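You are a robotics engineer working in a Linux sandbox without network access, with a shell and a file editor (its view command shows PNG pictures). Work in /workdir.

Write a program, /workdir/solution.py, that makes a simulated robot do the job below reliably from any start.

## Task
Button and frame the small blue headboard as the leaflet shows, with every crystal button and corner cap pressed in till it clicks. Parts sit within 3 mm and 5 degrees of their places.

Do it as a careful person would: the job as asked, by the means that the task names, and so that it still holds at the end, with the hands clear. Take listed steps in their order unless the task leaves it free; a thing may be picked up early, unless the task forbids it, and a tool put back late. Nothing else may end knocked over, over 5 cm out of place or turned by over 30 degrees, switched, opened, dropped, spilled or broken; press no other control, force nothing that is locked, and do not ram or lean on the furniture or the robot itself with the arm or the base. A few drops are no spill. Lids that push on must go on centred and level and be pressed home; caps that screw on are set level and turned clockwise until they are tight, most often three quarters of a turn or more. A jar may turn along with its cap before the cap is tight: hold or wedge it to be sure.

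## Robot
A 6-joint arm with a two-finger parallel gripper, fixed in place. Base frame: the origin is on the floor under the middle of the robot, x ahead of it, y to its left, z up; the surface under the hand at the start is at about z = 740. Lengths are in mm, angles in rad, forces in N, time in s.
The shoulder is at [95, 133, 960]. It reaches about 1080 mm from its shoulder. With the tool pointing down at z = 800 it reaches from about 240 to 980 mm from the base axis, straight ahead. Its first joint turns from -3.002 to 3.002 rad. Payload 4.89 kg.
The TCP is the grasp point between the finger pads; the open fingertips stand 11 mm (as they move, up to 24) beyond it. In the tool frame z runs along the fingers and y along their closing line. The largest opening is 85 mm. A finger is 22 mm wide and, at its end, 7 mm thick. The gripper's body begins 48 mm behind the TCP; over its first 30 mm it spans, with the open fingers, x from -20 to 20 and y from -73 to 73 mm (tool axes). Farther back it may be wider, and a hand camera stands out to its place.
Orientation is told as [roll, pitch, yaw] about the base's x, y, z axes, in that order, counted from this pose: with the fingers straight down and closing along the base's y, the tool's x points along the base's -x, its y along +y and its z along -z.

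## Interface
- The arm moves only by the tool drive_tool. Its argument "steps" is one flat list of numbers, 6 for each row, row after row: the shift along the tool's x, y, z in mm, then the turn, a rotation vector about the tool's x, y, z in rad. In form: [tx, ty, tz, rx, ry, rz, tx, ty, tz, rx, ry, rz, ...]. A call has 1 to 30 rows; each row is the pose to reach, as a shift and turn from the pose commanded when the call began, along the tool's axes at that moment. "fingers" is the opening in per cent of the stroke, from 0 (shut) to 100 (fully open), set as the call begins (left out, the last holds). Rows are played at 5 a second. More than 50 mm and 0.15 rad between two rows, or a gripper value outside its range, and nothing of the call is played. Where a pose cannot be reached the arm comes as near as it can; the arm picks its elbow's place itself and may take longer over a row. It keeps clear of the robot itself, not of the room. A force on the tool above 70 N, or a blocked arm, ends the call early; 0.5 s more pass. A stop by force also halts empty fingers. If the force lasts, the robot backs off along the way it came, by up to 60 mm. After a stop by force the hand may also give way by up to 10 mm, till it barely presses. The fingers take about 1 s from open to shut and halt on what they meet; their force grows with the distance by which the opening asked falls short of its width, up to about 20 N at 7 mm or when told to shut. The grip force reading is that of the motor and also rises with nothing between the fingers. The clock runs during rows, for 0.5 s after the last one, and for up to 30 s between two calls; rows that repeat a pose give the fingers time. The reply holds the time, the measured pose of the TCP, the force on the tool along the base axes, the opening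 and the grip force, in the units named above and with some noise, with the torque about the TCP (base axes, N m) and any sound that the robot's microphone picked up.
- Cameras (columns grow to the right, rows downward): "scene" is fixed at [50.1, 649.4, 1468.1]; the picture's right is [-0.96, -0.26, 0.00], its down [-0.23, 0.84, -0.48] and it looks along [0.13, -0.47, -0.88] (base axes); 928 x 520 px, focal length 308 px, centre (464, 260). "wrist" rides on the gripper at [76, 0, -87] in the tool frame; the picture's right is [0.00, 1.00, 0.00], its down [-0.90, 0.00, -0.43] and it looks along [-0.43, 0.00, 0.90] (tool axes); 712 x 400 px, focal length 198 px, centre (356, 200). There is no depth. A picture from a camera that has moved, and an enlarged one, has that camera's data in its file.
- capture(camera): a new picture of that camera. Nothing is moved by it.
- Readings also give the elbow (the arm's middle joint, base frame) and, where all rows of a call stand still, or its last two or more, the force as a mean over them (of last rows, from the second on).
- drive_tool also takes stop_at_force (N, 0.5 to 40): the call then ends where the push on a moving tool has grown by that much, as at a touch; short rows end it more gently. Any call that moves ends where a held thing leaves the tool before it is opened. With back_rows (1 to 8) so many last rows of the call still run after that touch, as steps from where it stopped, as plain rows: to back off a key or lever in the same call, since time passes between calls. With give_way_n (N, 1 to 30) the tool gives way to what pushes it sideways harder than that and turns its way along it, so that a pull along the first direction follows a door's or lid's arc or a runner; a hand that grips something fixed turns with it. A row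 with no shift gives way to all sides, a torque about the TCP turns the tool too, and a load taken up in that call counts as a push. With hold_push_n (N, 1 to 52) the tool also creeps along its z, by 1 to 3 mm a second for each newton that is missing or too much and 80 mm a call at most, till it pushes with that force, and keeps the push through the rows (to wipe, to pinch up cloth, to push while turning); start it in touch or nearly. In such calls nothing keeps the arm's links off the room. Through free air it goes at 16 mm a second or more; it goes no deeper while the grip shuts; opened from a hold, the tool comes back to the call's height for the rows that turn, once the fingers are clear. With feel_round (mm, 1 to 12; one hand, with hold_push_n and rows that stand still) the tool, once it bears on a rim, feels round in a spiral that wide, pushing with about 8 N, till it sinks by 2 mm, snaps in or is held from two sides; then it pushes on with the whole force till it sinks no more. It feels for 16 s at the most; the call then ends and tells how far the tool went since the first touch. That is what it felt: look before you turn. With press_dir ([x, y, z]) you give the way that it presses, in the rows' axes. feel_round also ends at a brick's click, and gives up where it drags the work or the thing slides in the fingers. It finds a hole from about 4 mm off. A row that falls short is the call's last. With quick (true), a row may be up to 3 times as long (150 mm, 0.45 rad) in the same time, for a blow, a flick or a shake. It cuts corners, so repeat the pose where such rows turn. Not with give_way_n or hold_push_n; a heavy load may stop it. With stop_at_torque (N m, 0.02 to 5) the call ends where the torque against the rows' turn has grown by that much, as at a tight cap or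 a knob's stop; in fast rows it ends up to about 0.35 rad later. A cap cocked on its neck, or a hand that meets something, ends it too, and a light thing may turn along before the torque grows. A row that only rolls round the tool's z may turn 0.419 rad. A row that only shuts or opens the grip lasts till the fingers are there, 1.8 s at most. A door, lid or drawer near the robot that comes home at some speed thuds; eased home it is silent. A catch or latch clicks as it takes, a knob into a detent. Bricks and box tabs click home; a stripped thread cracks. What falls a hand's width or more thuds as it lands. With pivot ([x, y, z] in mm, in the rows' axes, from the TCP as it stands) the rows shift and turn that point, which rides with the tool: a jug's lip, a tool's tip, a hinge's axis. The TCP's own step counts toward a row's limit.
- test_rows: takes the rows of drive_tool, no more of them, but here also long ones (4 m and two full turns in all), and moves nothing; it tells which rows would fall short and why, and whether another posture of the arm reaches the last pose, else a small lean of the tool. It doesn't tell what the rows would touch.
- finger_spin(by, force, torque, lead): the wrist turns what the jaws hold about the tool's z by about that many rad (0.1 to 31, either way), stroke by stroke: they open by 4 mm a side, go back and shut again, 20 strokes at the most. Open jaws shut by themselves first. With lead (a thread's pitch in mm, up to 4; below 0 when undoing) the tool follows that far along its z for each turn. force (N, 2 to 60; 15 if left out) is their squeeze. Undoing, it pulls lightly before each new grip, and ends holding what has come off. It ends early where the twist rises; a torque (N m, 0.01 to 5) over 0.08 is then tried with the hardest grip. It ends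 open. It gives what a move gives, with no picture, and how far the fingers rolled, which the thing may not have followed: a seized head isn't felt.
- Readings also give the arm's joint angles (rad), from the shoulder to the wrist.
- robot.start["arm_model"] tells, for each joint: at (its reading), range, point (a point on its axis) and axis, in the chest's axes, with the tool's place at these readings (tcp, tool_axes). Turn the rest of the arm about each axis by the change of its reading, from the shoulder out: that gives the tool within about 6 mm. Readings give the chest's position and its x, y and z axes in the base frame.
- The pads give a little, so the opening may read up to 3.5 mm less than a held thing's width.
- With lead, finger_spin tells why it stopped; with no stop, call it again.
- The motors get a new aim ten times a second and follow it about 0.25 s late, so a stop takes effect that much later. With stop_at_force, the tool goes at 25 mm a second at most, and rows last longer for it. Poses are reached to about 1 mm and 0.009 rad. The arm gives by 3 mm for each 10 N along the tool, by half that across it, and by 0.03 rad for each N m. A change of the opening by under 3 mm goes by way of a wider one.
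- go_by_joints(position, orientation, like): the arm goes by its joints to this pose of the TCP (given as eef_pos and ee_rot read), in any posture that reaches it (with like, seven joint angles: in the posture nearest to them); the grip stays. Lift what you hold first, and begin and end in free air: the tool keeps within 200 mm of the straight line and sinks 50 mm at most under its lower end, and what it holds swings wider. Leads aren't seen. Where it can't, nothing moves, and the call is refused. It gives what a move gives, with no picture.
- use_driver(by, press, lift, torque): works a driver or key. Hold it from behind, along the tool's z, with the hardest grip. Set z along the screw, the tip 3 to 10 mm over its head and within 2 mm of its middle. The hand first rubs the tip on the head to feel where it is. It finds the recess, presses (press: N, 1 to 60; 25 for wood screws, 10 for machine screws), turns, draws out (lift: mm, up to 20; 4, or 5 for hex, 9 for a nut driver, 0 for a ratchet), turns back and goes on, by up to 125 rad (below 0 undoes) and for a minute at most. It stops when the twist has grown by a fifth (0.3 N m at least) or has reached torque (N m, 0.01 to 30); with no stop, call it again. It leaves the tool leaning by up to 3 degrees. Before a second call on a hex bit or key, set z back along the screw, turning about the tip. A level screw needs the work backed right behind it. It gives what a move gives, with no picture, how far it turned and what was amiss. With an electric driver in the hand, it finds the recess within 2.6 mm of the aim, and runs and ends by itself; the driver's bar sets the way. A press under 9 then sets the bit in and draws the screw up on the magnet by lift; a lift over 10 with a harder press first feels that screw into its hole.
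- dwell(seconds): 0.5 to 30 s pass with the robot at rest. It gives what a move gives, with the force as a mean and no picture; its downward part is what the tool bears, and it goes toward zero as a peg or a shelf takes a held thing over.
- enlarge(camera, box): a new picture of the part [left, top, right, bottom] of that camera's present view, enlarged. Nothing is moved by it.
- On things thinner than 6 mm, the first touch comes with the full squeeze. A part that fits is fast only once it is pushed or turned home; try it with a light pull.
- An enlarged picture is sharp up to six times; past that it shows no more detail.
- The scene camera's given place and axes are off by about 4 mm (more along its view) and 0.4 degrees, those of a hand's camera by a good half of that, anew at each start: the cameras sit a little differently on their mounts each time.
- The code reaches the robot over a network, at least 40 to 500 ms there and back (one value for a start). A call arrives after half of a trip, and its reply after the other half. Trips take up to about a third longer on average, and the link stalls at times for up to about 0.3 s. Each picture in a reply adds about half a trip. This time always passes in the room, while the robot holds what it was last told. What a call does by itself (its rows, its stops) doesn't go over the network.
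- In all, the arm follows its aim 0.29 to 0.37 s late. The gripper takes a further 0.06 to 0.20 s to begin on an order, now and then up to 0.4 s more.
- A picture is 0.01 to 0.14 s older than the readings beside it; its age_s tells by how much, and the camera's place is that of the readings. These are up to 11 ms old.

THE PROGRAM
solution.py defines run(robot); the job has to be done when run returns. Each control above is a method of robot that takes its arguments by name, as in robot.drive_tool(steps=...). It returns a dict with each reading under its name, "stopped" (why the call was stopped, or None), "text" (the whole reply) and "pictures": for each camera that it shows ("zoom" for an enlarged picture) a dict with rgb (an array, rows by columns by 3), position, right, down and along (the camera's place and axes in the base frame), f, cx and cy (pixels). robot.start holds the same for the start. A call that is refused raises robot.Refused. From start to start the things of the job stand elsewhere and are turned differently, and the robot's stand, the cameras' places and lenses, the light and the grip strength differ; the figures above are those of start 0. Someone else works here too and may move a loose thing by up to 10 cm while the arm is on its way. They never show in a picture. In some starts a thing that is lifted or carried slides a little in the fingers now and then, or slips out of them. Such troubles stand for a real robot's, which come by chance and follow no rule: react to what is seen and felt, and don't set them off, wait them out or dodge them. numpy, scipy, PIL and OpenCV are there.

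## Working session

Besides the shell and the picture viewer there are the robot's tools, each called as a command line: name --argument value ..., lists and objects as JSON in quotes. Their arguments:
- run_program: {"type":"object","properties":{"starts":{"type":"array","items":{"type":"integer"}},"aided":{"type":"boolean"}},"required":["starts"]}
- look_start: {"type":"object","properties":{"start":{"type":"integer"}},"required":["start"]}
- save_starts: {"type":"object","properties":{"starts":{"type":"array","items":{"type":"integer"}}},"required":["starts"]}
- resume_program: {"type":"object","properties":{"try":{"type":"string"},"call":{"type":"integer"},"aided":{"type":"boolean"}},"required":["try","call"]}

Start 0 reads:
clock: 0.0
eef_pos: [631.6, -11.8, 1009.3]
ee_rot: [0.0, 0.0, 0.0]
wrist_force: [-0.6, 0.1, 0.3]
moment: [0.0, 0.01, 0.02]
opening: 85.2
finger_force: 0.1
joint angles: [-0.257, 0.199, 0.0, 1.696, 1.895, 1.571, -0.257]
elbow: [144.5, -14.3, 1376.4]
chest position: [-0.2, 0.0, 960.0]
chest axes: [[1.0, 0.0, 0.0], [0.0, 1.0, 0.0], [0.0, 0.0, 1.0]]
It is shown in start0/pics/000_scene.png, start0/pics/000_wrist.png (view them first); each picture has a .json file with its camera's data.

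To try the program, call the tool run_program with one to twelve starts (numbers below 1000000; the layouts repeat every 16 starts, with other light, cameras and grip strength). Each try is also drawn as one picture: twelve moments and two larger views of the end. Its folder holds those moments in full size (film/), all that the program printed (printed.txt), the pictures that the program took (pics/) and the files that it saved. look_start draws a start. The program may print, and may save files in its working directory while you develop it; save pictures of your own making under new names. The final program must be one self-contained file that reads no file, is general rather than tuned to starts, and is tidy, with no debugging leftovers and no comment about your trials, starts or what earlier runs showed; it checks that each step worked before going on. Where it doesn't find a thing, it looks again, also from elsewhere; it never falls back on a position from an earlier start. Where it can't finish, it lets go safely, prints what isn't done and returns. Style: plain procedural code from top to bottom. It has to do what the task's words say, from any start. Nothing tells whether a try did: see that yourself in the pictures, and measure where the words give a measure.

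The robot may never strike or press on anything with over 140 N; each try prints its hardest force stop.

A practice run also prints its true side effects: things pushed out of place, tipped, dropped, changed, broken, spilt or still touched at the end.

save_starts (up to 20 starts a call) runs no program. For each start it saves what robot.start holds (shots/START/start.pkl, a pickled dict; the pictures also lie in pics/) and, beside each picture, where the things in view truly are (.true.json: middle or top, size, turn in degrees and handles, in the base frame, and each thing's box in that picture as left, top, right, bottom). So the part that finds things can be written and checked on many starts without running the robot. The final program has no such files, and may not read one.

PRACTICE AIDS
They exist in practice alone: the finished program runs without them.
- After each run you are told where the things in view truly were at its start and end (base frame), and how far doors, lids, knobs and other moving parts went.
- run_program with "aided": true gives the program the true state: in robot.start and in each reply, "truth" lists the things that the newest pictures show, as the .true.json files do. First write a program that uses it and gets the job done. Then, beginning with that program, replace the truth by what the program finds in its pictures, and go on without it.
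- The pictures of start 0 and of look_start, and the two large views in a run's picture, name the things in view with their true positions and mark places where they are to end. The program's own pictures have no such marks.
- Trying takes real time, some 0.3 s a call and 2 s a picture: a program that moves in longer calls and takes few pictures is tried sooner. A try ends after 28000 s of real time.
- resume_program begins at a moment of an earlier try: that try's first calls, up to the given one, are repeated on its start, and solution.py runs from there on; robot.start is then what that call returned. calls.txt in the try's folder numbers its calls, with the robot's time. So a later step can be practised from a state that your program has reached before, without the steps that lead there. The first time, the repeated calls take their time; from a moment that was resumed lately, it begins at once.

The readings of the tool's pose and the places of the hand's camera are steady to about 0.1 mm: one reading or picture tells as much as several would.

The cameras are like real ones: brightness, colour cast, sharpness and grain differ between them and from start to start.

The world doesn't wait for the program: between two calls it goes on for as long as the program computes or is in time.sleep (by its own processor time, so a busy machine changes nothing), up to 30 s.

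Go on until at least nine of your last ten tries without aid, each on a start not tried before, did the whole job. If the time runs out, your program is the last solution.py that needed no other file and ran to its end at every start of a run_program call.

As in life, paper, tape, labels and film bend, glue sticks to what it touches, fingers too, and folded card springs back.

```bash
cd /workdir; ls -laR . | head -50; cat start0/pics/*.json
```

```text
.:
total 16
drwxr-xr-x  4 agent agent 4096 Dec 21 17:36 .
drwxr-xr-x 22 root  root  4096 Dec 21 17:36 ..
drwxr-xr-x  2 agent agent 4096 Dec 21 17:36 pics
drwxr-xr-x  3 agent agent 4096 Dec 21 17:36 start0

./pics:
total 8
drwxr-xr-x 2 agent agent 4096 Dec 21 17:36 .
drwxr-xr-x 4 agent agent 4096 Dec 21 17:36 ..

./start0:
total 12
drwxr-xr-x 3 agent agent 4096 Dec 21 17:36 .
drwxr-xr-x 4 agent agent 4096 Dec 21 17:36 ..
drwxr-xr-x 2 agent agent 4096 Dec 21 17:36 pics

./start0/pics:
total 1092
drwxr-xr-x 2 agent agent   4096 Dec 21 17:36 .
drwxr-xr-x 3 agent agent   4096 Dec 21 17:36 ..
-rw-r--r-- 1 agent agent    196 Jan  1  1970 000_scene.json
-rw-r--r-- 1 agent agent 727152 Jan  1  1970 000_scene.png
-rw-r--r-- 1 agent agent    191 Jan  1  1970 000_wrist.json
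-rw-r--r-- 1 agent agent 371377 Jan  1  1970 000_wrist.png
{"position": [50.1, 649.4, 1468.1], "right": [-0.9647, -0.2633, 0.0], "down": [-0.2305, 0.8445, -0.4834], "along": [0.1273, -0.4663, -0.8754], "f": 308.5, "cx": 464.0, "cy": 260.0, "age_s": 0.109}{"position": [555.7, -12.6, 1096.2], "right": [0.0004, 1.0, -0.0], "down": [0.9021, -0.0003, 0.4314], "along": [0.4314, -0.0002, -0.9021], "f": 197.7, "cx": 356.0, "cy": 200.0, "age_s": 0.04}
```

View /workdir/start0/pics/000_scene.png

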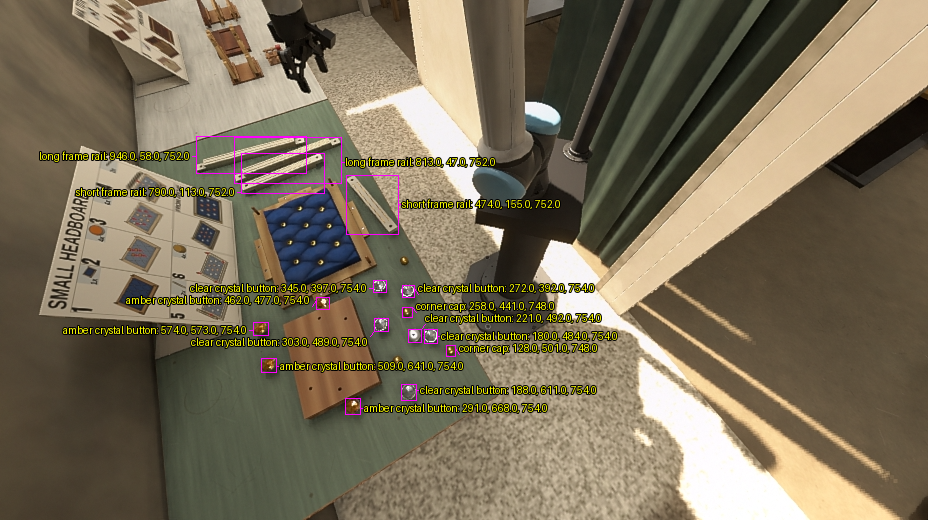

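View /workdir/start0/pics/000_wrist.png

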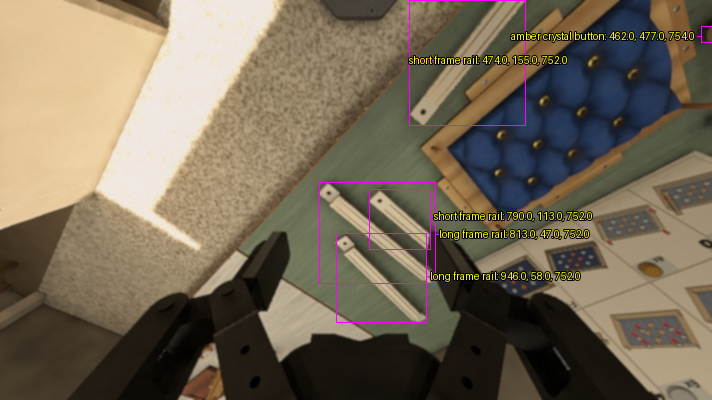

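save_starts --starts '[0,1,2,3,4,5,6,7,8,9,10,11,12,13,14,15]'

```text
shots/0: start.pkl, pics/000_scene.true.json, pics/000_wrist.true.json
shots/1: start.pkl, pics/000_scene.true.json, pics/000_wrist.true.json
shots/2: start.pkl, pics/000_scene.true.json, pics/000_wrist.true.json
shots/3: start.pkl, pics/000_scene.true.json, pics/000_wrist.true.json
shots/4: start.pkl, pics/000_scene.true.json, pics/000_wrist.true.json
shots/5: start.pkl, pics/000_scene.true.json, pics/000_wrist.true.json
shots/6: start.pkl, pics/000_scene.true.json, pics/000_wrist.true.json
shots/7: start.pkl, pics/000_scene.true.json, pics/000_wrist.true.json
shots/8: start.pkl, pics/000_scene.true.json, pics/000_wrist.true.json
shots/9: start.pkl, pics/000_scene.true.json, pics/000_wrist.true.json
shots/10: start.pkl, pics/000_scene.true.json, pics/000_wrist.true.json
shots/11: start.pkl, pics/000_scene.true.json, pics/000_wrist.true.json
shots/12: start.pkl, pics/000_scene.true.json, pics/000_wrist.true.json
shots/13: start.pkl, pics/000_scene.true.json, pics/000_wrist.true.json
shots/14: start.pkl, pics/000_scene.true.json, pics/000_wrist.true.json
shots/15: start.pkl, pics/000_scene.true.json, pics/000_wrist.true.json
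```

```bash
cd /workdir; nproc; free -g; python3 -c "
import sys, numpy, scipy, cv2, PIL
print(sys.version, numpy.__version__, scipy.__version__, cv2.__version__, PIL.__version__)"; pip list 2>/dev/null
```

```text
2
               total        used        free      shared  buff/cache   available
Mem:               3           0           3           0           0           3
Swap:              0           0           0
3.13.15 (main, Aug  5 2026, 12:25:43) [GCC 15.3.0] 2.3.5 1.16.1 4.12.0 12.3.0
```

```bash
cd /workdir; ls -R shots/0; cat shots/0/pics/000_scene.true.json; echo; python3 -c "
import pickle
d=pickle.load(open('shots/0/start.pkl','rb'))
for k,v in d.items():
    if k=='pictures':
        for c,p in v.items():
            print(c,{a:(b if a!='rgb' else b.shape) for a,b in p.items()})
    else: print(k,':',v)
"
```

```text
shots/0:
pics
start.pkl

shots/0/pics:
000_scene.json
000_scene.png
000_scene.true.json
000_wrist.json
000_wrist.png
000_wrist.true.json
{"time_s": 0.0, "things": [{"name": "long frame rail", "centre": [813.0, 47.0, 752.0], "size": [340.0, 28.0, 24.0], "yaw": -134.0, "tilt": 0, "foot_top_z": [740.0, 764.0], "box": [234, 137, 341, 183]}, {"name": "short frame rail", "centre": [474.0, 155.0, 752.0], "size": [250.0, 28.0, 24.0], "yaw": -36.0, "tilt": 0, "foot_top_z": [740.0, 764.0], "box": [346, 175, 398, 234]}, {"name": "long frame rail", "centre": [946.0, 58.0, 752.0], "size": [340.0, 28.0, 24.0], "yaw": 38.0, "tilt": 0, "foot_top_z": [740.0, 764.0], "box": [196, 136, 306, 173]}, {"name": "short frame rail", "centre": [790.0, 113.0, 752.0], "size": [250.0, 28.0, 24.0], "yaw": 48.0, "tilt": 0, "foot_top_z": [740.0, 764.0], "box": [241, 153, 324, 193]}, {"name": "clear crystal button", "centre": [303.0, 489.0, 754.0], "size": [30.0, 30.0,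 27.0], "yaw": 105.0, "tilt": 0, "foot_top_z": [740.0, 767.0], "box": [374, 318, 388, 331]}, {"name": "clear crystal button", "centre": [221.0, 492.0, 754.0], "size": [30.0, 30.0, 27.0], "yaw": -111.0, "tilt": 180, "foot_top_z": [740.0, 767.0], "box": [408, 329, 421, 342]}, {"name": "clear crystal button", "centre": [180.0, 484.0, 754.0], "size": [30.0, 30.0, 27.0], "yaw": -44.0, "tilt": 0, "foot_top_z": [740.0, 767.0], "box": [424, 329, 437, 343]}, {"name": "clear crystal button", "centre": [188.0, 611.0, 754.0], "size": [30.0, 30.0, 27.0], "yaw": -70.0, "tilt": 0, "foot_top_z": [740.0, 767.0], "box": [401, 384, 416, 400]}, {"name": "clear crystal button", "centre": [345.0, 397.0, 754.0], "size": [30.0, 30.0, 27.0], "yaw": 142.0, "tilt": 0, "foot_top_z": [740.0, 767.0], "box": [373, 280, 386, 292]}, {"name": "clear crystal button", "centre": [272.0, 392.0, 754.0], "size": [30.0, 30.0, 27.0], "yaw": 21.0, "tilt": 0, "foot_top_z": [740.0, 767.0], "box": [402, 285, 414, 297]}, {"name": "amber crystal button", "centre": [509.0, 641.0, 754.0], "size": [30.0, 30.0, 27.0], "yaw": -113.0, "tilt": 0, "foot_top_z": [740.0, 767.0], "box": [261, 358, 276, 372]}, {"name": "amber crystal button", "centre": [291.0, 668.0, 754.0], "size": [30.0, 30.0, 27.0], "yaw": -94.0, "tilt": 0, "foot_top_z": [740.0, 767.0], "box": [345, 398, 360, 414]}, {"name": "amber crystal button", "centre": [462.0, 477.0, 754.0], "size": [30.0, 30.0, 27.0], "yaw": 89.0, "tilt": 0, "foot_top_z": [740.0, 767.0], "box": [316, 297, 329, 309]}, {"name": "amber crystal button", "centre": [574.0, 573.0, 754.0], "size": [30.0, 30.0, 27.0], "yaw": 148.0, "tilt": 0, "foot_top_z": [740.0, 767.0], "box": [253, 322, 268, 335]}, {"name": "corner cap", "centre": [258.0, 441.0, 748.0], "size": [22.0, 22.0, 17.0], "yaw": -124.0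, "tilt": 0, "foot_top_z": [740.0, 757.0], "box": [402, 307, 412, 317]}, {"name": "corner cap", "centre": [128.0, 501.0, 748.0], "size": [22.0, 22.0, 17.0], "yaw": -63.0, "tilt": 0, "foot_top_z": [740.0, 757.0], "box": [446, 345, 455, 356]}]}
stopped : None
text : clock: 0.0
eef_pos: [631.6, -11.8, 1009.3]
ee_rot: [0.0, 0.0, 0.0]
wrist_force: [-0.6, 0.1, 0.3]
moment: [0.0, 0.01, 0.02]
opening: 85.2
finger_force: 0.1
joint angles: [-0.257, 0.199, 0.0, 1.696, 1.895, 1.571, -0.257]
elbow: [144.5, -14.3, 1376.4]
chest position: [-0.2, 0.0, 960.0]
chest axes: [[1.0, 0.0, 0.0], [0.0, 1.0, 0.0], [0.0, 0.0, 1.0]]
clock : 0.0
eef_pos : [631.6, -11.8, 1009.3]
ee_rot : [0.0, 0.0, 0.0]
wrist_force : [-0.6, 0.1, 0.3]
moment : [0.0, 0.01, 0.02]
opening : 85.2
finger_force : 0.1
joint angles : [-0.257, 0.199, 0.0, 1.696, 1.895, 1.571, -0.257]
elbow : [144.5, -14.3, 1376.4]
chest position : [-0.2, 0.0, 960.0]
chest axes : [[1.0, 0.0, 0.0], [0.0, 1.0, 0.0], [0.0, 0.0, 1.0]]
scene {'position': array([  50.1,  649.4, 1468.1]), 'right': array([-0.9647, -0.2633,  0.    ]), 'down': array([-0.2305,  0.8445, -0.4834]), 'along': array([ 0.1273, -0.4663, -0.8754]), 'f': 308.5, 'cx': 464.0, 'cy': 260.0, 'age_s': 0.109, 'rgb': (520, 928, 3)}
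wrist {'position': array([ 555.7,  -12.6, 1096.2]), 'right': array([ 4.e-04,  1.e+00, -0.e+00]), 'down': array([ 9.021e-01, -3.000e-04,  4.314e-01]), 'along': array([ 4.314e-01, -2.000e-04, -9.021e-01]), 'f': 197.7, 'cx': 356.0, 'cy': 200.0, 'age_s': 0.04, 'rgb': (400, 712, 3)}
arm_model : {'at': [-0.25744, 0.19967, 0.0, 1.69629, 1.89613, 1.5708, -0.25744], 'range': [[-2.96706, 2.96706], [-1.65806, 1.95477], [0.0, 0.0], [0.03491, 2.86234], [-1.15192, 4.76475], [-2.96706, 2.96706], [-3.05433, 3.05433]], 'point': [[60.0, 0.0, 0.0], [95.1, 133.5, 0.0], [95.1, 133.5, 0.0], [143.3, -14.7, 416.6], [502.5, -109.2, 291.3], [534.8, 13.6, 291.3], [631.5, -11.9, 191.3]], 'axis': [[0.0, 0.0, 1.0], [0.2545, 0.9671, 0.0], [0.0, 0.0, 0.0], [0.2545, 0.9671, 0.0], [-0.2545, -0.9671, 0.0], [-0.9671, 0.2545, -0.0001], [0.0001, 0.0, -1.0]], 'slides': [False, False, False, False, False, False, False], 'tcp': [631.6, -11.9, 49.3], 'tool_axes': [[-1.0, 0.0, -0.0001], [0.0, 1.0, 0.0], [0.0001, 0.0, -1.0]]}
```

```bash
cd /workdir; python3 -c "
from PIL import Image
for j in range(4):
    W=Image.new('RGB',(928*2,520*2))
    for i in range(4):
        im=Image.open(f'shots/{j*4+i}/pics/000_scene.png').convert('RGB')
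        W.paste(im,((i%2)*928,(i//2)*520))
    W.save(f'pics/sheet{j}.png')
"
for i in $(seq 0 15); do python3 - <<EOF
import pickle,json
d=pickle.load(open('shots/$i/start.pkl','rb'))
p=d['pictures']
print($i,d['eef_pos'],d['ee_rot'],d['chest position'],p['scene']['position'],p['scene']['along'],p['scene']['f'],p['wrist']['f'],p['scene']['rgb'].shape,p['wrist']['rgb'].shape)
t=json.load(open('shots/$i/pics/000_scene.true.json'))['things']
from collections import Counter
print(Counter((x['name'],x['tilt'],tuple(x['size']),x['foot_top_z'][0]) for x in t))
EOF
done
```

```text
0 [631.6, -11.8, 1009.3] [0.0, 0.0, 0.0] [-0.2, 0.0, 960.0] [  50.1  649.4 1468.1] [ 0.1273 -0.4663 -0.8754] 308.5 197.7 (520, 928, 3) (400, 712, 3)
Counter({('clear crystal button', 0, (30.0, 30.0, 27.0), 740.0): 5, ('amber crystal button', 0, (30.0, 30.0, 27.0), 740.0): 4, ('long frame rail', 0, (340.0, 28.0, 24.0), 740.0): 2, ('short frame rail', 0, (250.0, 28.0, 24.0), 740.0): 2, ('corner cap', 0, (22.0, 22.0, 17.0), 740.0): 2, ('clear crystal button', 180, (30.0, 30.0, 27.0), 740.0): 1})
1 [575.4, 28.5, 1026.7] [0.0, 0.0, 0.0] [0.1, -0.2, 960.0] [  50.9  650.2 1468.4] [ 0.7285  0.1212 -0.6743] 290.9 197.7 (520, 928, 3) (400, 712, 3)
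Counter({('clear crystal button', 0, (30.0, 30.0, 27.0), 740.0): 6, ('amber crystal button', 0, (30.0, 30.0, 27.0), 740.0): 4, ('long frame rail', 0, (340.0, 28.0, 24.0), 740.0): 2, ('short frame rail', 0, (250.0, 28.0, 24.0), 740.0): 2, ('corner cap', 0, (22.0, 22.0, 17.0), 740.0): 2})
2 [281.8, 544.5, 996.7] [0.0, 0.0, 0.0] [0.0, 0.3, 960.0] [ 400.3  649.6 1308.1] [ 0.2757 -0.2832 -0.9186] 312.2 197.7 (520, 928, 3) (400, 712, 3)
Counter({('clear crystal button', 0, (30.0, 30.0, 27.0), 740.0): 5, ('amber crystal button', 0, (30.0, 30.0, 27.0), 740.0): 4, ('long frame rail', 0, (340.0, 28.0, 24.0), 740.0): 2, ('short frame rail', 0, (250.0, 28.0, 24.0), 740.0): 2, ('corner cap', 0, (22.0, 22.0, 17.0), 740.0): 2, ('clear crystal button', 128, (30.0, 30.0, 27.0), 735.0): 1})
3 [589.1, 3.1, 991.0] [0.0, 0.0, 0.0] [0.0, 0.1, 960.0] [ 399.7  649.5 1468.2] [-0.2397 -0.4079 -0.881 ] 312.7 197.7 (520, 928, 3) (400, 712, 3)
Counter({('clear crystal button', 0, (30.0, 30.0, 27.0), 740.0): 6, ('amber crystal button', 0, (30.0, 30.0, 27.0), 740.0): 3, ('long frame rail', 0, (340.0, 28.0, 24.0), 740.0): 2, ('short frame rail', 0, (250.0, 28.0, 24.0), 740.0): 2, ('corner cap', 0, (22.0, 22.0, 17.0), 740.0): 2, ('amber crystal button', 49, (30.0, 30.0, 27.0), 725.0): 1})
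4 [503.7, 237.2, 1019.7] [0.0, 0.0, 0.0] [-0.0, -0.0, 959.9] [ 400.1  649.7 1308.1] [ 0.0624 -0.2849 -0.9565] 278.8 197.7 (520, 928, 3) (400, 712, 3)
Counter({('clear crystal button', 0, (30.0, 30.0, 27.0), 740.0): 5, ('amber crystal button', 0, (30.0, 30.0, 27.0), 740.0): 4, ('long frame rail', 0, (340.0, 28.0, 24.0), 740.0): 2, ('short frame rail', 0, (250.0, 28.0, 24.0), 740.0): 2, ('corner cap', 0, (22.0, 22.0, 17.0), 740.0): 2, ('clear crystal button', 42, (30.0, 30.0, 27.0), 727.0): 1})
5 [232.1, 496.8, 990.6] [0.0, 0.0, 0.0] [-0.1, 0.1, 960.1] [ 220.4 -499.  1468.6] [ 0.2848  0.8218 -0.4936] 408.2 197.7 (520, 928, 3) (400, 712, 3)
Counter({('clear crystal button', 0, (30.0, 30.0, 27.0), 740.0): 5, ('amber crystal button', 0, (30.0, 30.0, 27.0), 740.0): 4, ('long frame rail', 0, (340.0, 28.0, 24.0), 740.0): 2, ('short frame rail', 0, (250.0, 28.0, 24.0), 740.0): 2, ('corner cap', 0, (22.0, 22.0, 17.0), 740.0): 2, ('clear crystal button', 50, (30.0, 30.0, 27.0), 727.0): 1})
6 [405.0, 503.6, 1087.5] [0.0, 0.0, 0.0] [-0.1, -0.1, 959.8] [  50.8  650.3 1308.3] [ 0.6758  0.2243 -0.7021] 287.8 197.7 (520, 928, 3) (400, 712, 3)
Counter({('clear crystal button', 0, (30.0, 30.0, 27.0), 740.0): 5, ('amber crystal button', 0, (30.0, 30.0, 27.0), 740.0): 3, ('long frame rail', 0, (340.0, 28.0, 24.0), 740.0): 2, ('short frame rail', 0, (250.0, 28.0, 24.0), 740.0): 2, ('corner cap', 0, (22.0, 22.0, 17.0), 740.0): 2, ('clear crystal button', 50, (30.0, 30.0, 27.0), 725.0): 1, ('amber crystal button', 90, (30.0, 30.0, 27.0), 739.0): 1})
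7 [524.1, -42.7, 1019.8] [0.0, 0.0, 0.002] [-0.1, -0.1, 960.0] [  51.   650.1 1468.4] [ 0.7731  0.0589 -0.6315] 284.7 197.7 (520, 928, 3) (400, 712, 3)
Counter({('clear crystal button', 0, (30.0, 30.0, 27.0), 740.0): 6, ('amber crystal button', 0, (30.0, 30.0, 27.0), 740.0): 4, ('long frame rail', 0, (340.0, 28.0, 24.0), 740.0): 2, ('short frame rail', 0, (250.0, 28.0, 24.0), 740.0): 2, ('corner cap', 0, (22.0, 22.0, 17.0), 740.0): 2})
8 [541.0, 145.7, 1034.2] [0.002, 0.0, 0.0] [0.0, 0.1, 960.1] [ 220.2  649.5 1308.2] [ 0.1619 -0.4364 -0.8851] 278.8 197.7 (520, 928, 3) (400, 712, 3)
Counter({('clear crystal button', 0, (30.0, 30.0, 27.0), 740.0): 4, ('amber crystal button', 0, (30.0, 30.0, 27.0), 740.0): 4, ('long frame rail', 0, (340.0, 28.0, 24.0), 740.0): 2, ('short frame rail', 0, (250.0, 28.0, 24.0), 740.0): 2, ('corner cap', 0, (22.0, 22.0, 17.0), 740.0): 2, ('clear crystal button', 50, (30.0, 30.0, 27.0), 727.0): 1, ('clear crystal button', 180, (30.0, 30.0, 27.0), 740.0): 1})
9 [457.2, 416.3, 1087.1] [0.0, 0.0, 0.0] [-0.0, -0.1, 960.0] [  50.8  650.3 1308.3] [ 0.6878  0.2189 -0.6921] 278.8 197.7 (520, 928, 3) (400, 712, 3)
Counter({('clear crystal button', 0, (30.0, 30.0, 27.0), 740.0): 4, ('amber crystal button', 0, (30.0, 30.0, 27.0), 740.0): 4, ('long frame rail', 0, (340.0, 28.0, 24.0), 740.0): 2, ('short frame rail', 0, (250.0, 28.0, 24.0), 740.0): 2, ('corner cap', 0, (22.0, 22.0, 17.0), 740.0): 2, ('clear crystal button', 180, (30.0, 30.0, 27.0), 740.0): 1, ('clear crystal button', 50, (30.0, 30.0, 27.0), 725.0): 1})
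10 [363.0, 309.3, 1011.4] [0.0, 0.0, 0.0] [0.0, -0.1, 960.0] [ 400.4  649.6 1308.1] [ 0.3245 -0.3547 -0.8769] 290.1 197.7 (520, 928, 3) (400, 712, 3)
Counter({('clear crystal button', 0, (30.0, 30.0, 27.0), 740.0): 6, ('long frame rail', 0, (340.0, 28.0, 24.0), 740.0): 2, ('short frame rail', 0, (250.0, 28.0, 24.0), 740.0): 2, ('amber crystal button', 0, (30.0, 30.0, 27.0), 740.0): 2, ('corner cap', 0, (22.0, 22.0, 17.0), 740.0): 2, ('amber crystal button', 180, (30.0, 30.0, 27.0), 740.0): 1, ('amber crystal button', 50, (30.0, 30.0, 27.0), 725.0): 1})
11 [74.9, 633.8, 991.8] [0.0, 0.0, 0.0] [0.1, -0.1, 960.0] [  50.5 -499.  1468.5] [ 0.4087  0.7507 -0.5191] 415.9 197.7 (520, 928, 3) (400, 712, 3)
Counter({('amber crystal button', 0, (30.0, 30.0, 27.0), 740.0): 4, ('clear crystal button', 0, (30.0, 30.0, 27.0), 740.0): 3, ('long frame rail', 0, (340.0, 28.0, 24.0), 740.0): 2, ('short frame rail', 0, (250.0, 28.0, 24.0), 740.0): 2, ('clear crystal button', 180, (30.0, 30.0, 27.0), 740.0): 2, ('corner cap', 0, (22.0, 22.0, 17.0), 740.0): 2, ('clear crystal button', 49, (30.0, 30.0, 27.0), 727.0): 1})
12 [118.6, 441.7, 983.4] [0.0, 0.0, 0.0] [0.0, 0.1, 959.9] [ 220.9 -499.5 1468.6] [ 0.7641  0.4003 -0.5058] 278.8 197.7 (520, 928, 3) (400, 712, 3)
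Counter({('clear crystal button', 0, (30.0, 30.0, 27.0), 740.0): 6, ('amber crystal button', 0, (30.0, 30.0, 27.0), 740.0): 4, ('long frame rail', 0, (340.0, 28.0, 24.0), 740.0): 2, ('short frame rail', 0, (250.0, 28.0, 24.0), 740.0): 2, ('corner cap', 0, (22.0, 22.0, 17.0), 740.0): 2})
13 [556.9, 225.5, 1050.9] [0.0, 0.0, 0.0] [0.0, -0.1, 960.0] [  50.2  649.2 1308.4] [ 0.2177 -0.6652 -0.7143] 278.8 197.7 (520, 928, 3) (400, 712, 3)
Counter({('clear crystal button', 0, (30.0, 30.0, 27.0), 740.0): 6, ('long frame rail', 0, (340.0, 28.0, 24.0), 740.0): 2, ('short frame rail', 0, (250.0, 28.0, 24.0), 740.0): 2, ('amber crystal button', 50, (30.0, 30.0, 27.0), 725.0): 2, ('amber crystal button', 0, (30.0, 30.0, 27.0), 740.0): 2, ('corner cap', 0, (22.0, 22.0, 17.0), 740.0): 2})
14 [599.1, 51.1, 1019.3] [0.0, 0.0, 0.0] [-0.1, 0.1, 960.1] [ 400.6  649.7 1468.2] [ 0.4379 -0.2639 -0.8594] 278.8 197.7 (520, 928, 3) (400, 712, 3)
Counter({('clear crystal button', 0, (30.0, 30.0, 27.0), 740.0): 5, ('amber crystal button', 0, (30.0, 30.0, 27.0), 740.0): 4, ('long frame rail', 0, (340.0, 28.0, 24.0), 740.0): 2, ('short frame rail', 0, (250.0, 28.0, 24.0), 740.0): 2, ('corner cap', 0, (22.0, 22.0, 17.0), 740.0): 2, ('clear crystal button', 50, (30.0, 30.0, 27.0), 725.0): 1})
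15 [378.0, 440.3, 1085.0] [0.0, 0.0, 0.0] [0.0, -0.0, 959.8] [ 400.1  649.7 1468. ] [ 0.0598 -0.2696 -0.9611] 380.8 197.7 (520, 928, 3) (400, 712, 3)
Counter({('clear crystal button', 0, (30.0, 30.0, 27.0), 740.0): 6, ('amber crystal button', 0, (30.0, 30.0, 27.0), 740.0): 4, ('long frame rail', 0, (340.0, 28.0, 24.0), 740.0): 2, ('short frame rail', 0, (250.0, 28.0, 24.0), 740.0): 2, ('corner cap', 0, (22.0, 22.0, 17.0), 740.0): 2})
```

View /workdir/pics/sheet0.png

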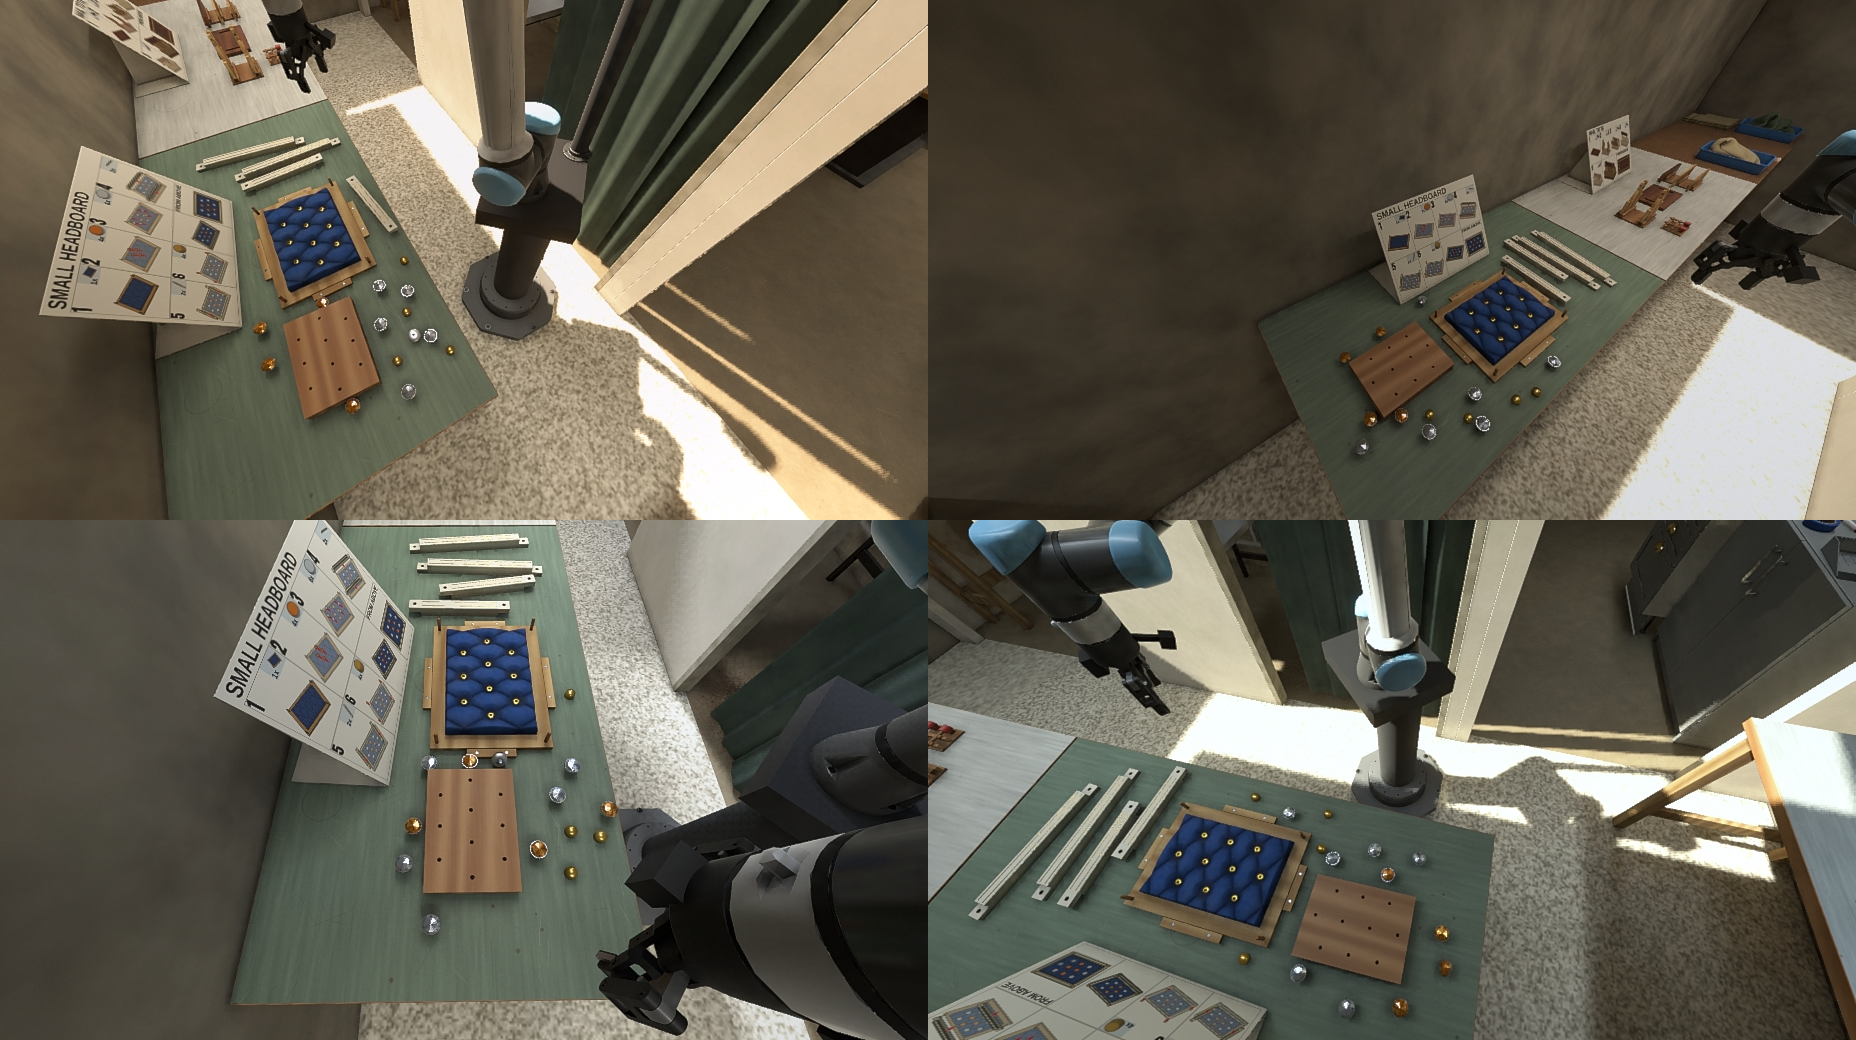

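View /workdir/pics/sheet1.png

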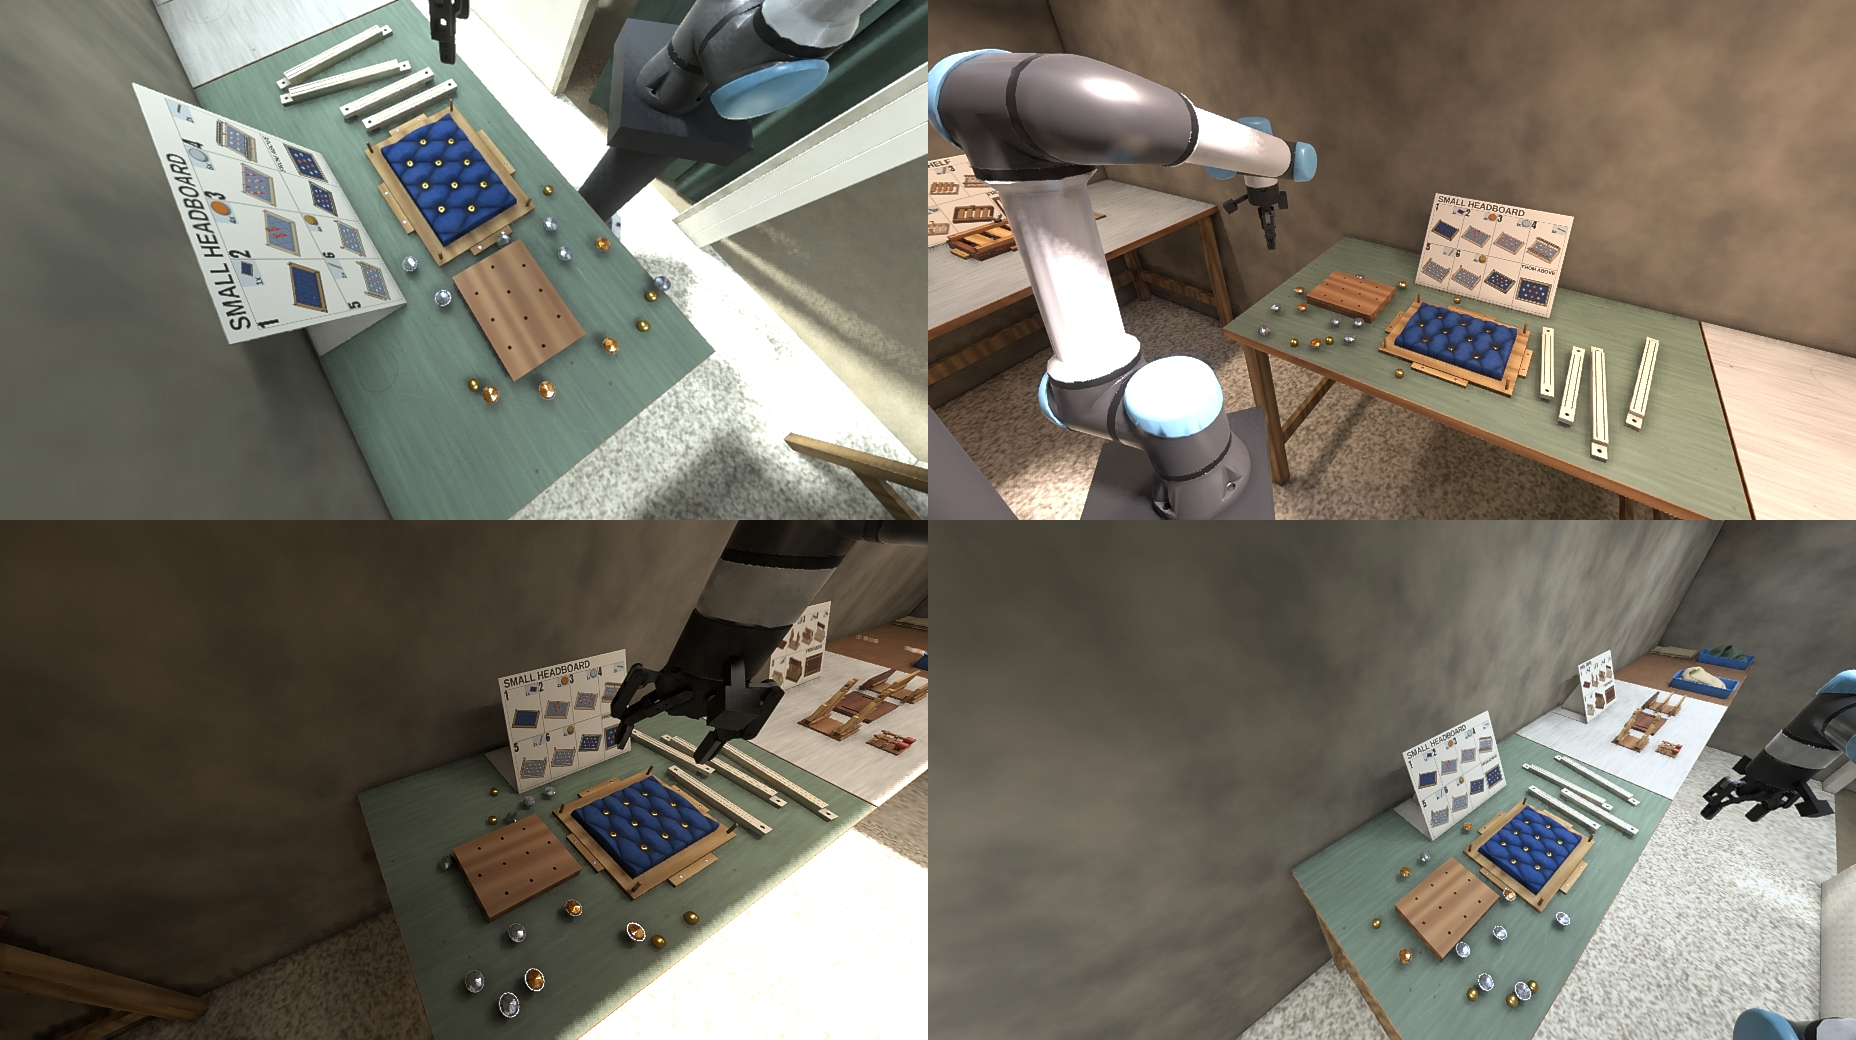

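View /workdir/pics/sheet2.png

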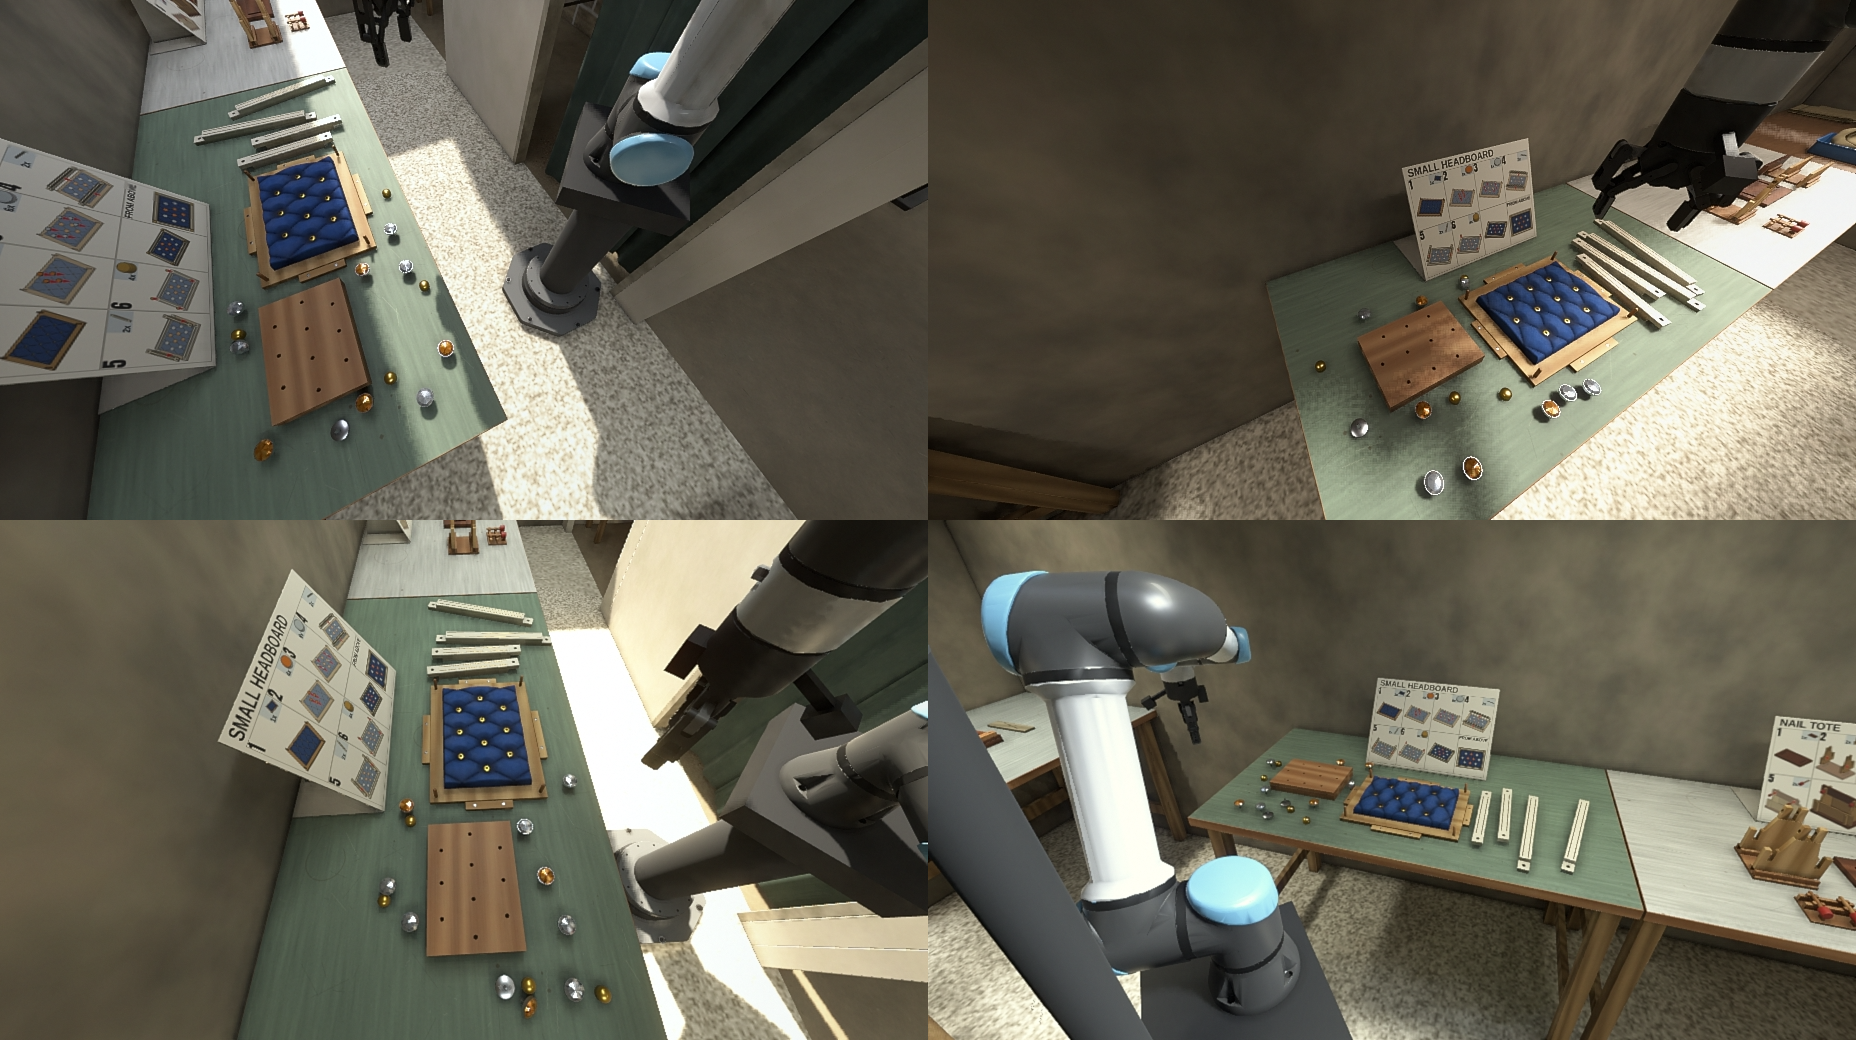

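View /workdir/pics/sheet3.png

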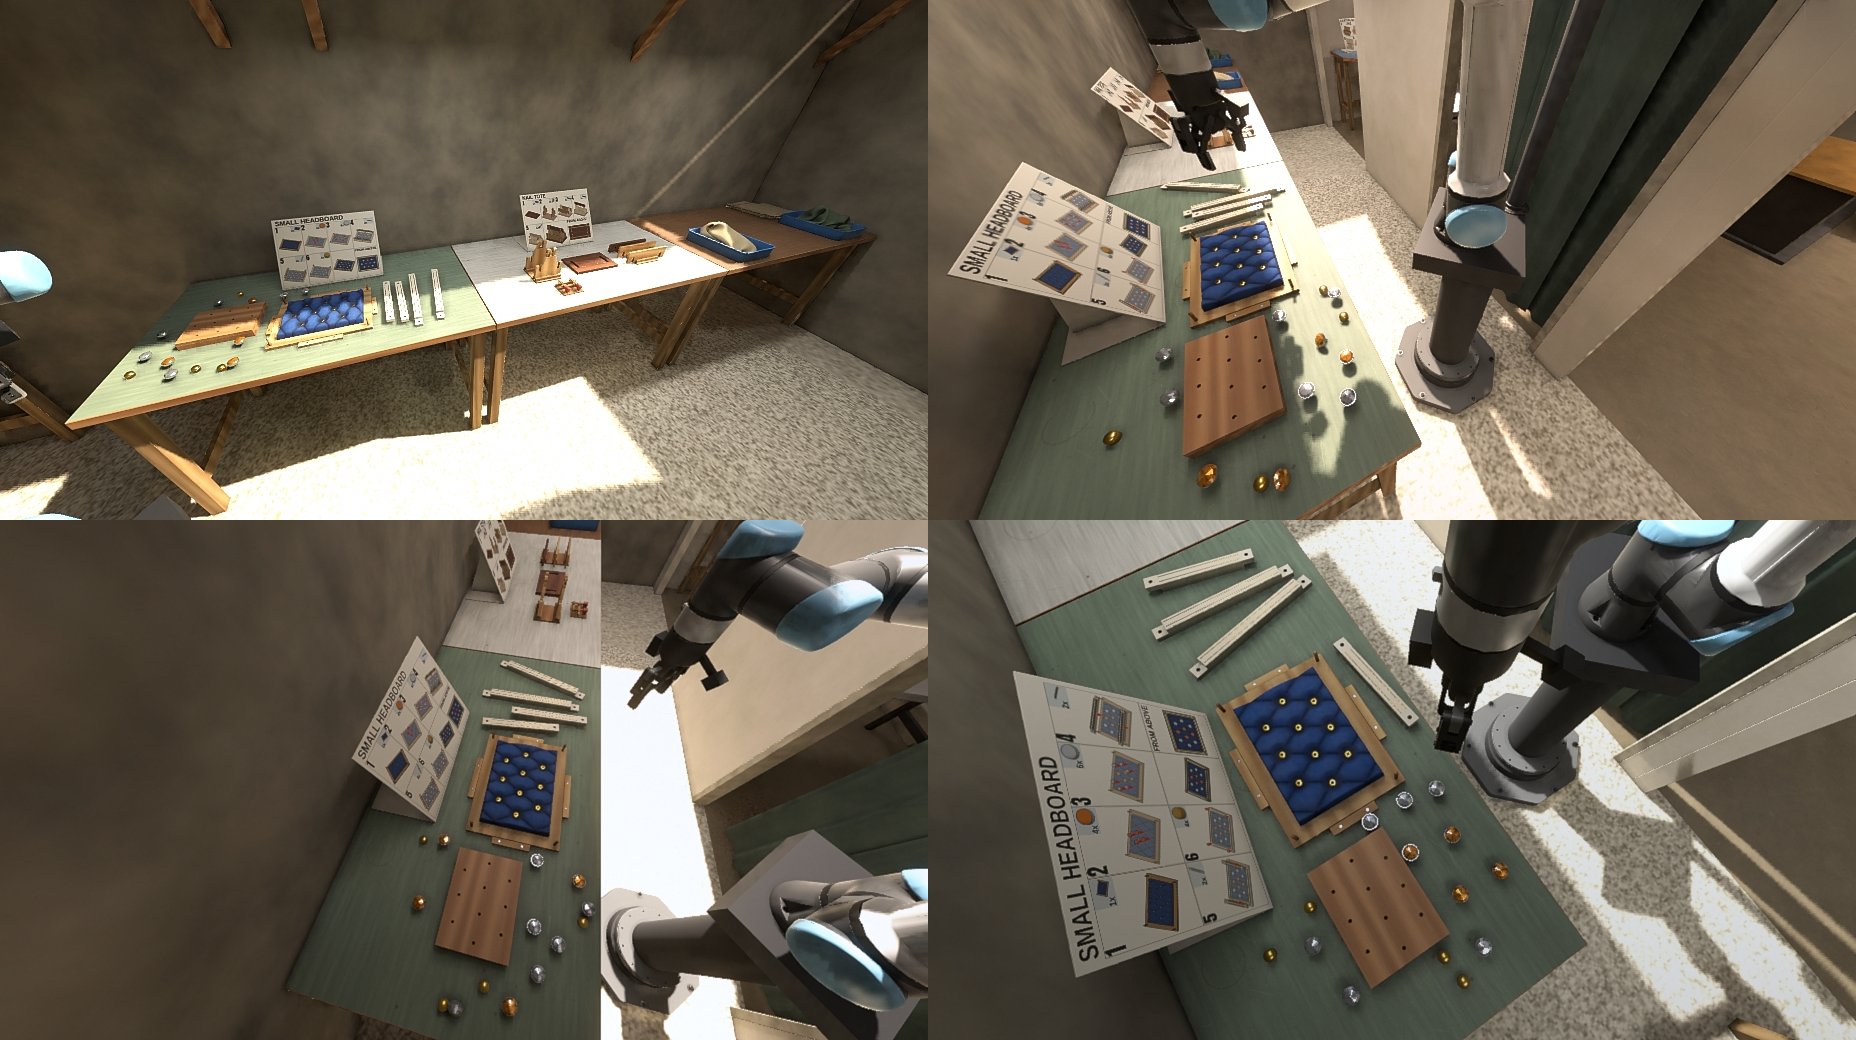

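```bash
cd /workdir; cat > solution.py <<'EOF'
import numpy as np
def run(robot):
    print(robot.start.get('truth'))
    for box in ([1010-928,130,1280-928+20,470],[170-0,-0,0,0]):
        pass
    r=robot.enlarge(camera='scene', box=[80,140,350,300]); print(r['text'])
    r=robot.enlarge(camera='scene', box=[100,280,370,460])
    r=robot.enlarge(camera='scene', box=[280,120,520,340])
    r=robot.enlarge(camera='scene', box=[420,250,600,350])
    r=robot.enlarge(camera='scene', box=[200,10,420,170])
    print(r['pictures']['zoom']['rgb'].shape, r['pictures']['zoom']['f'])
EOF
```

```text
(no output)
```

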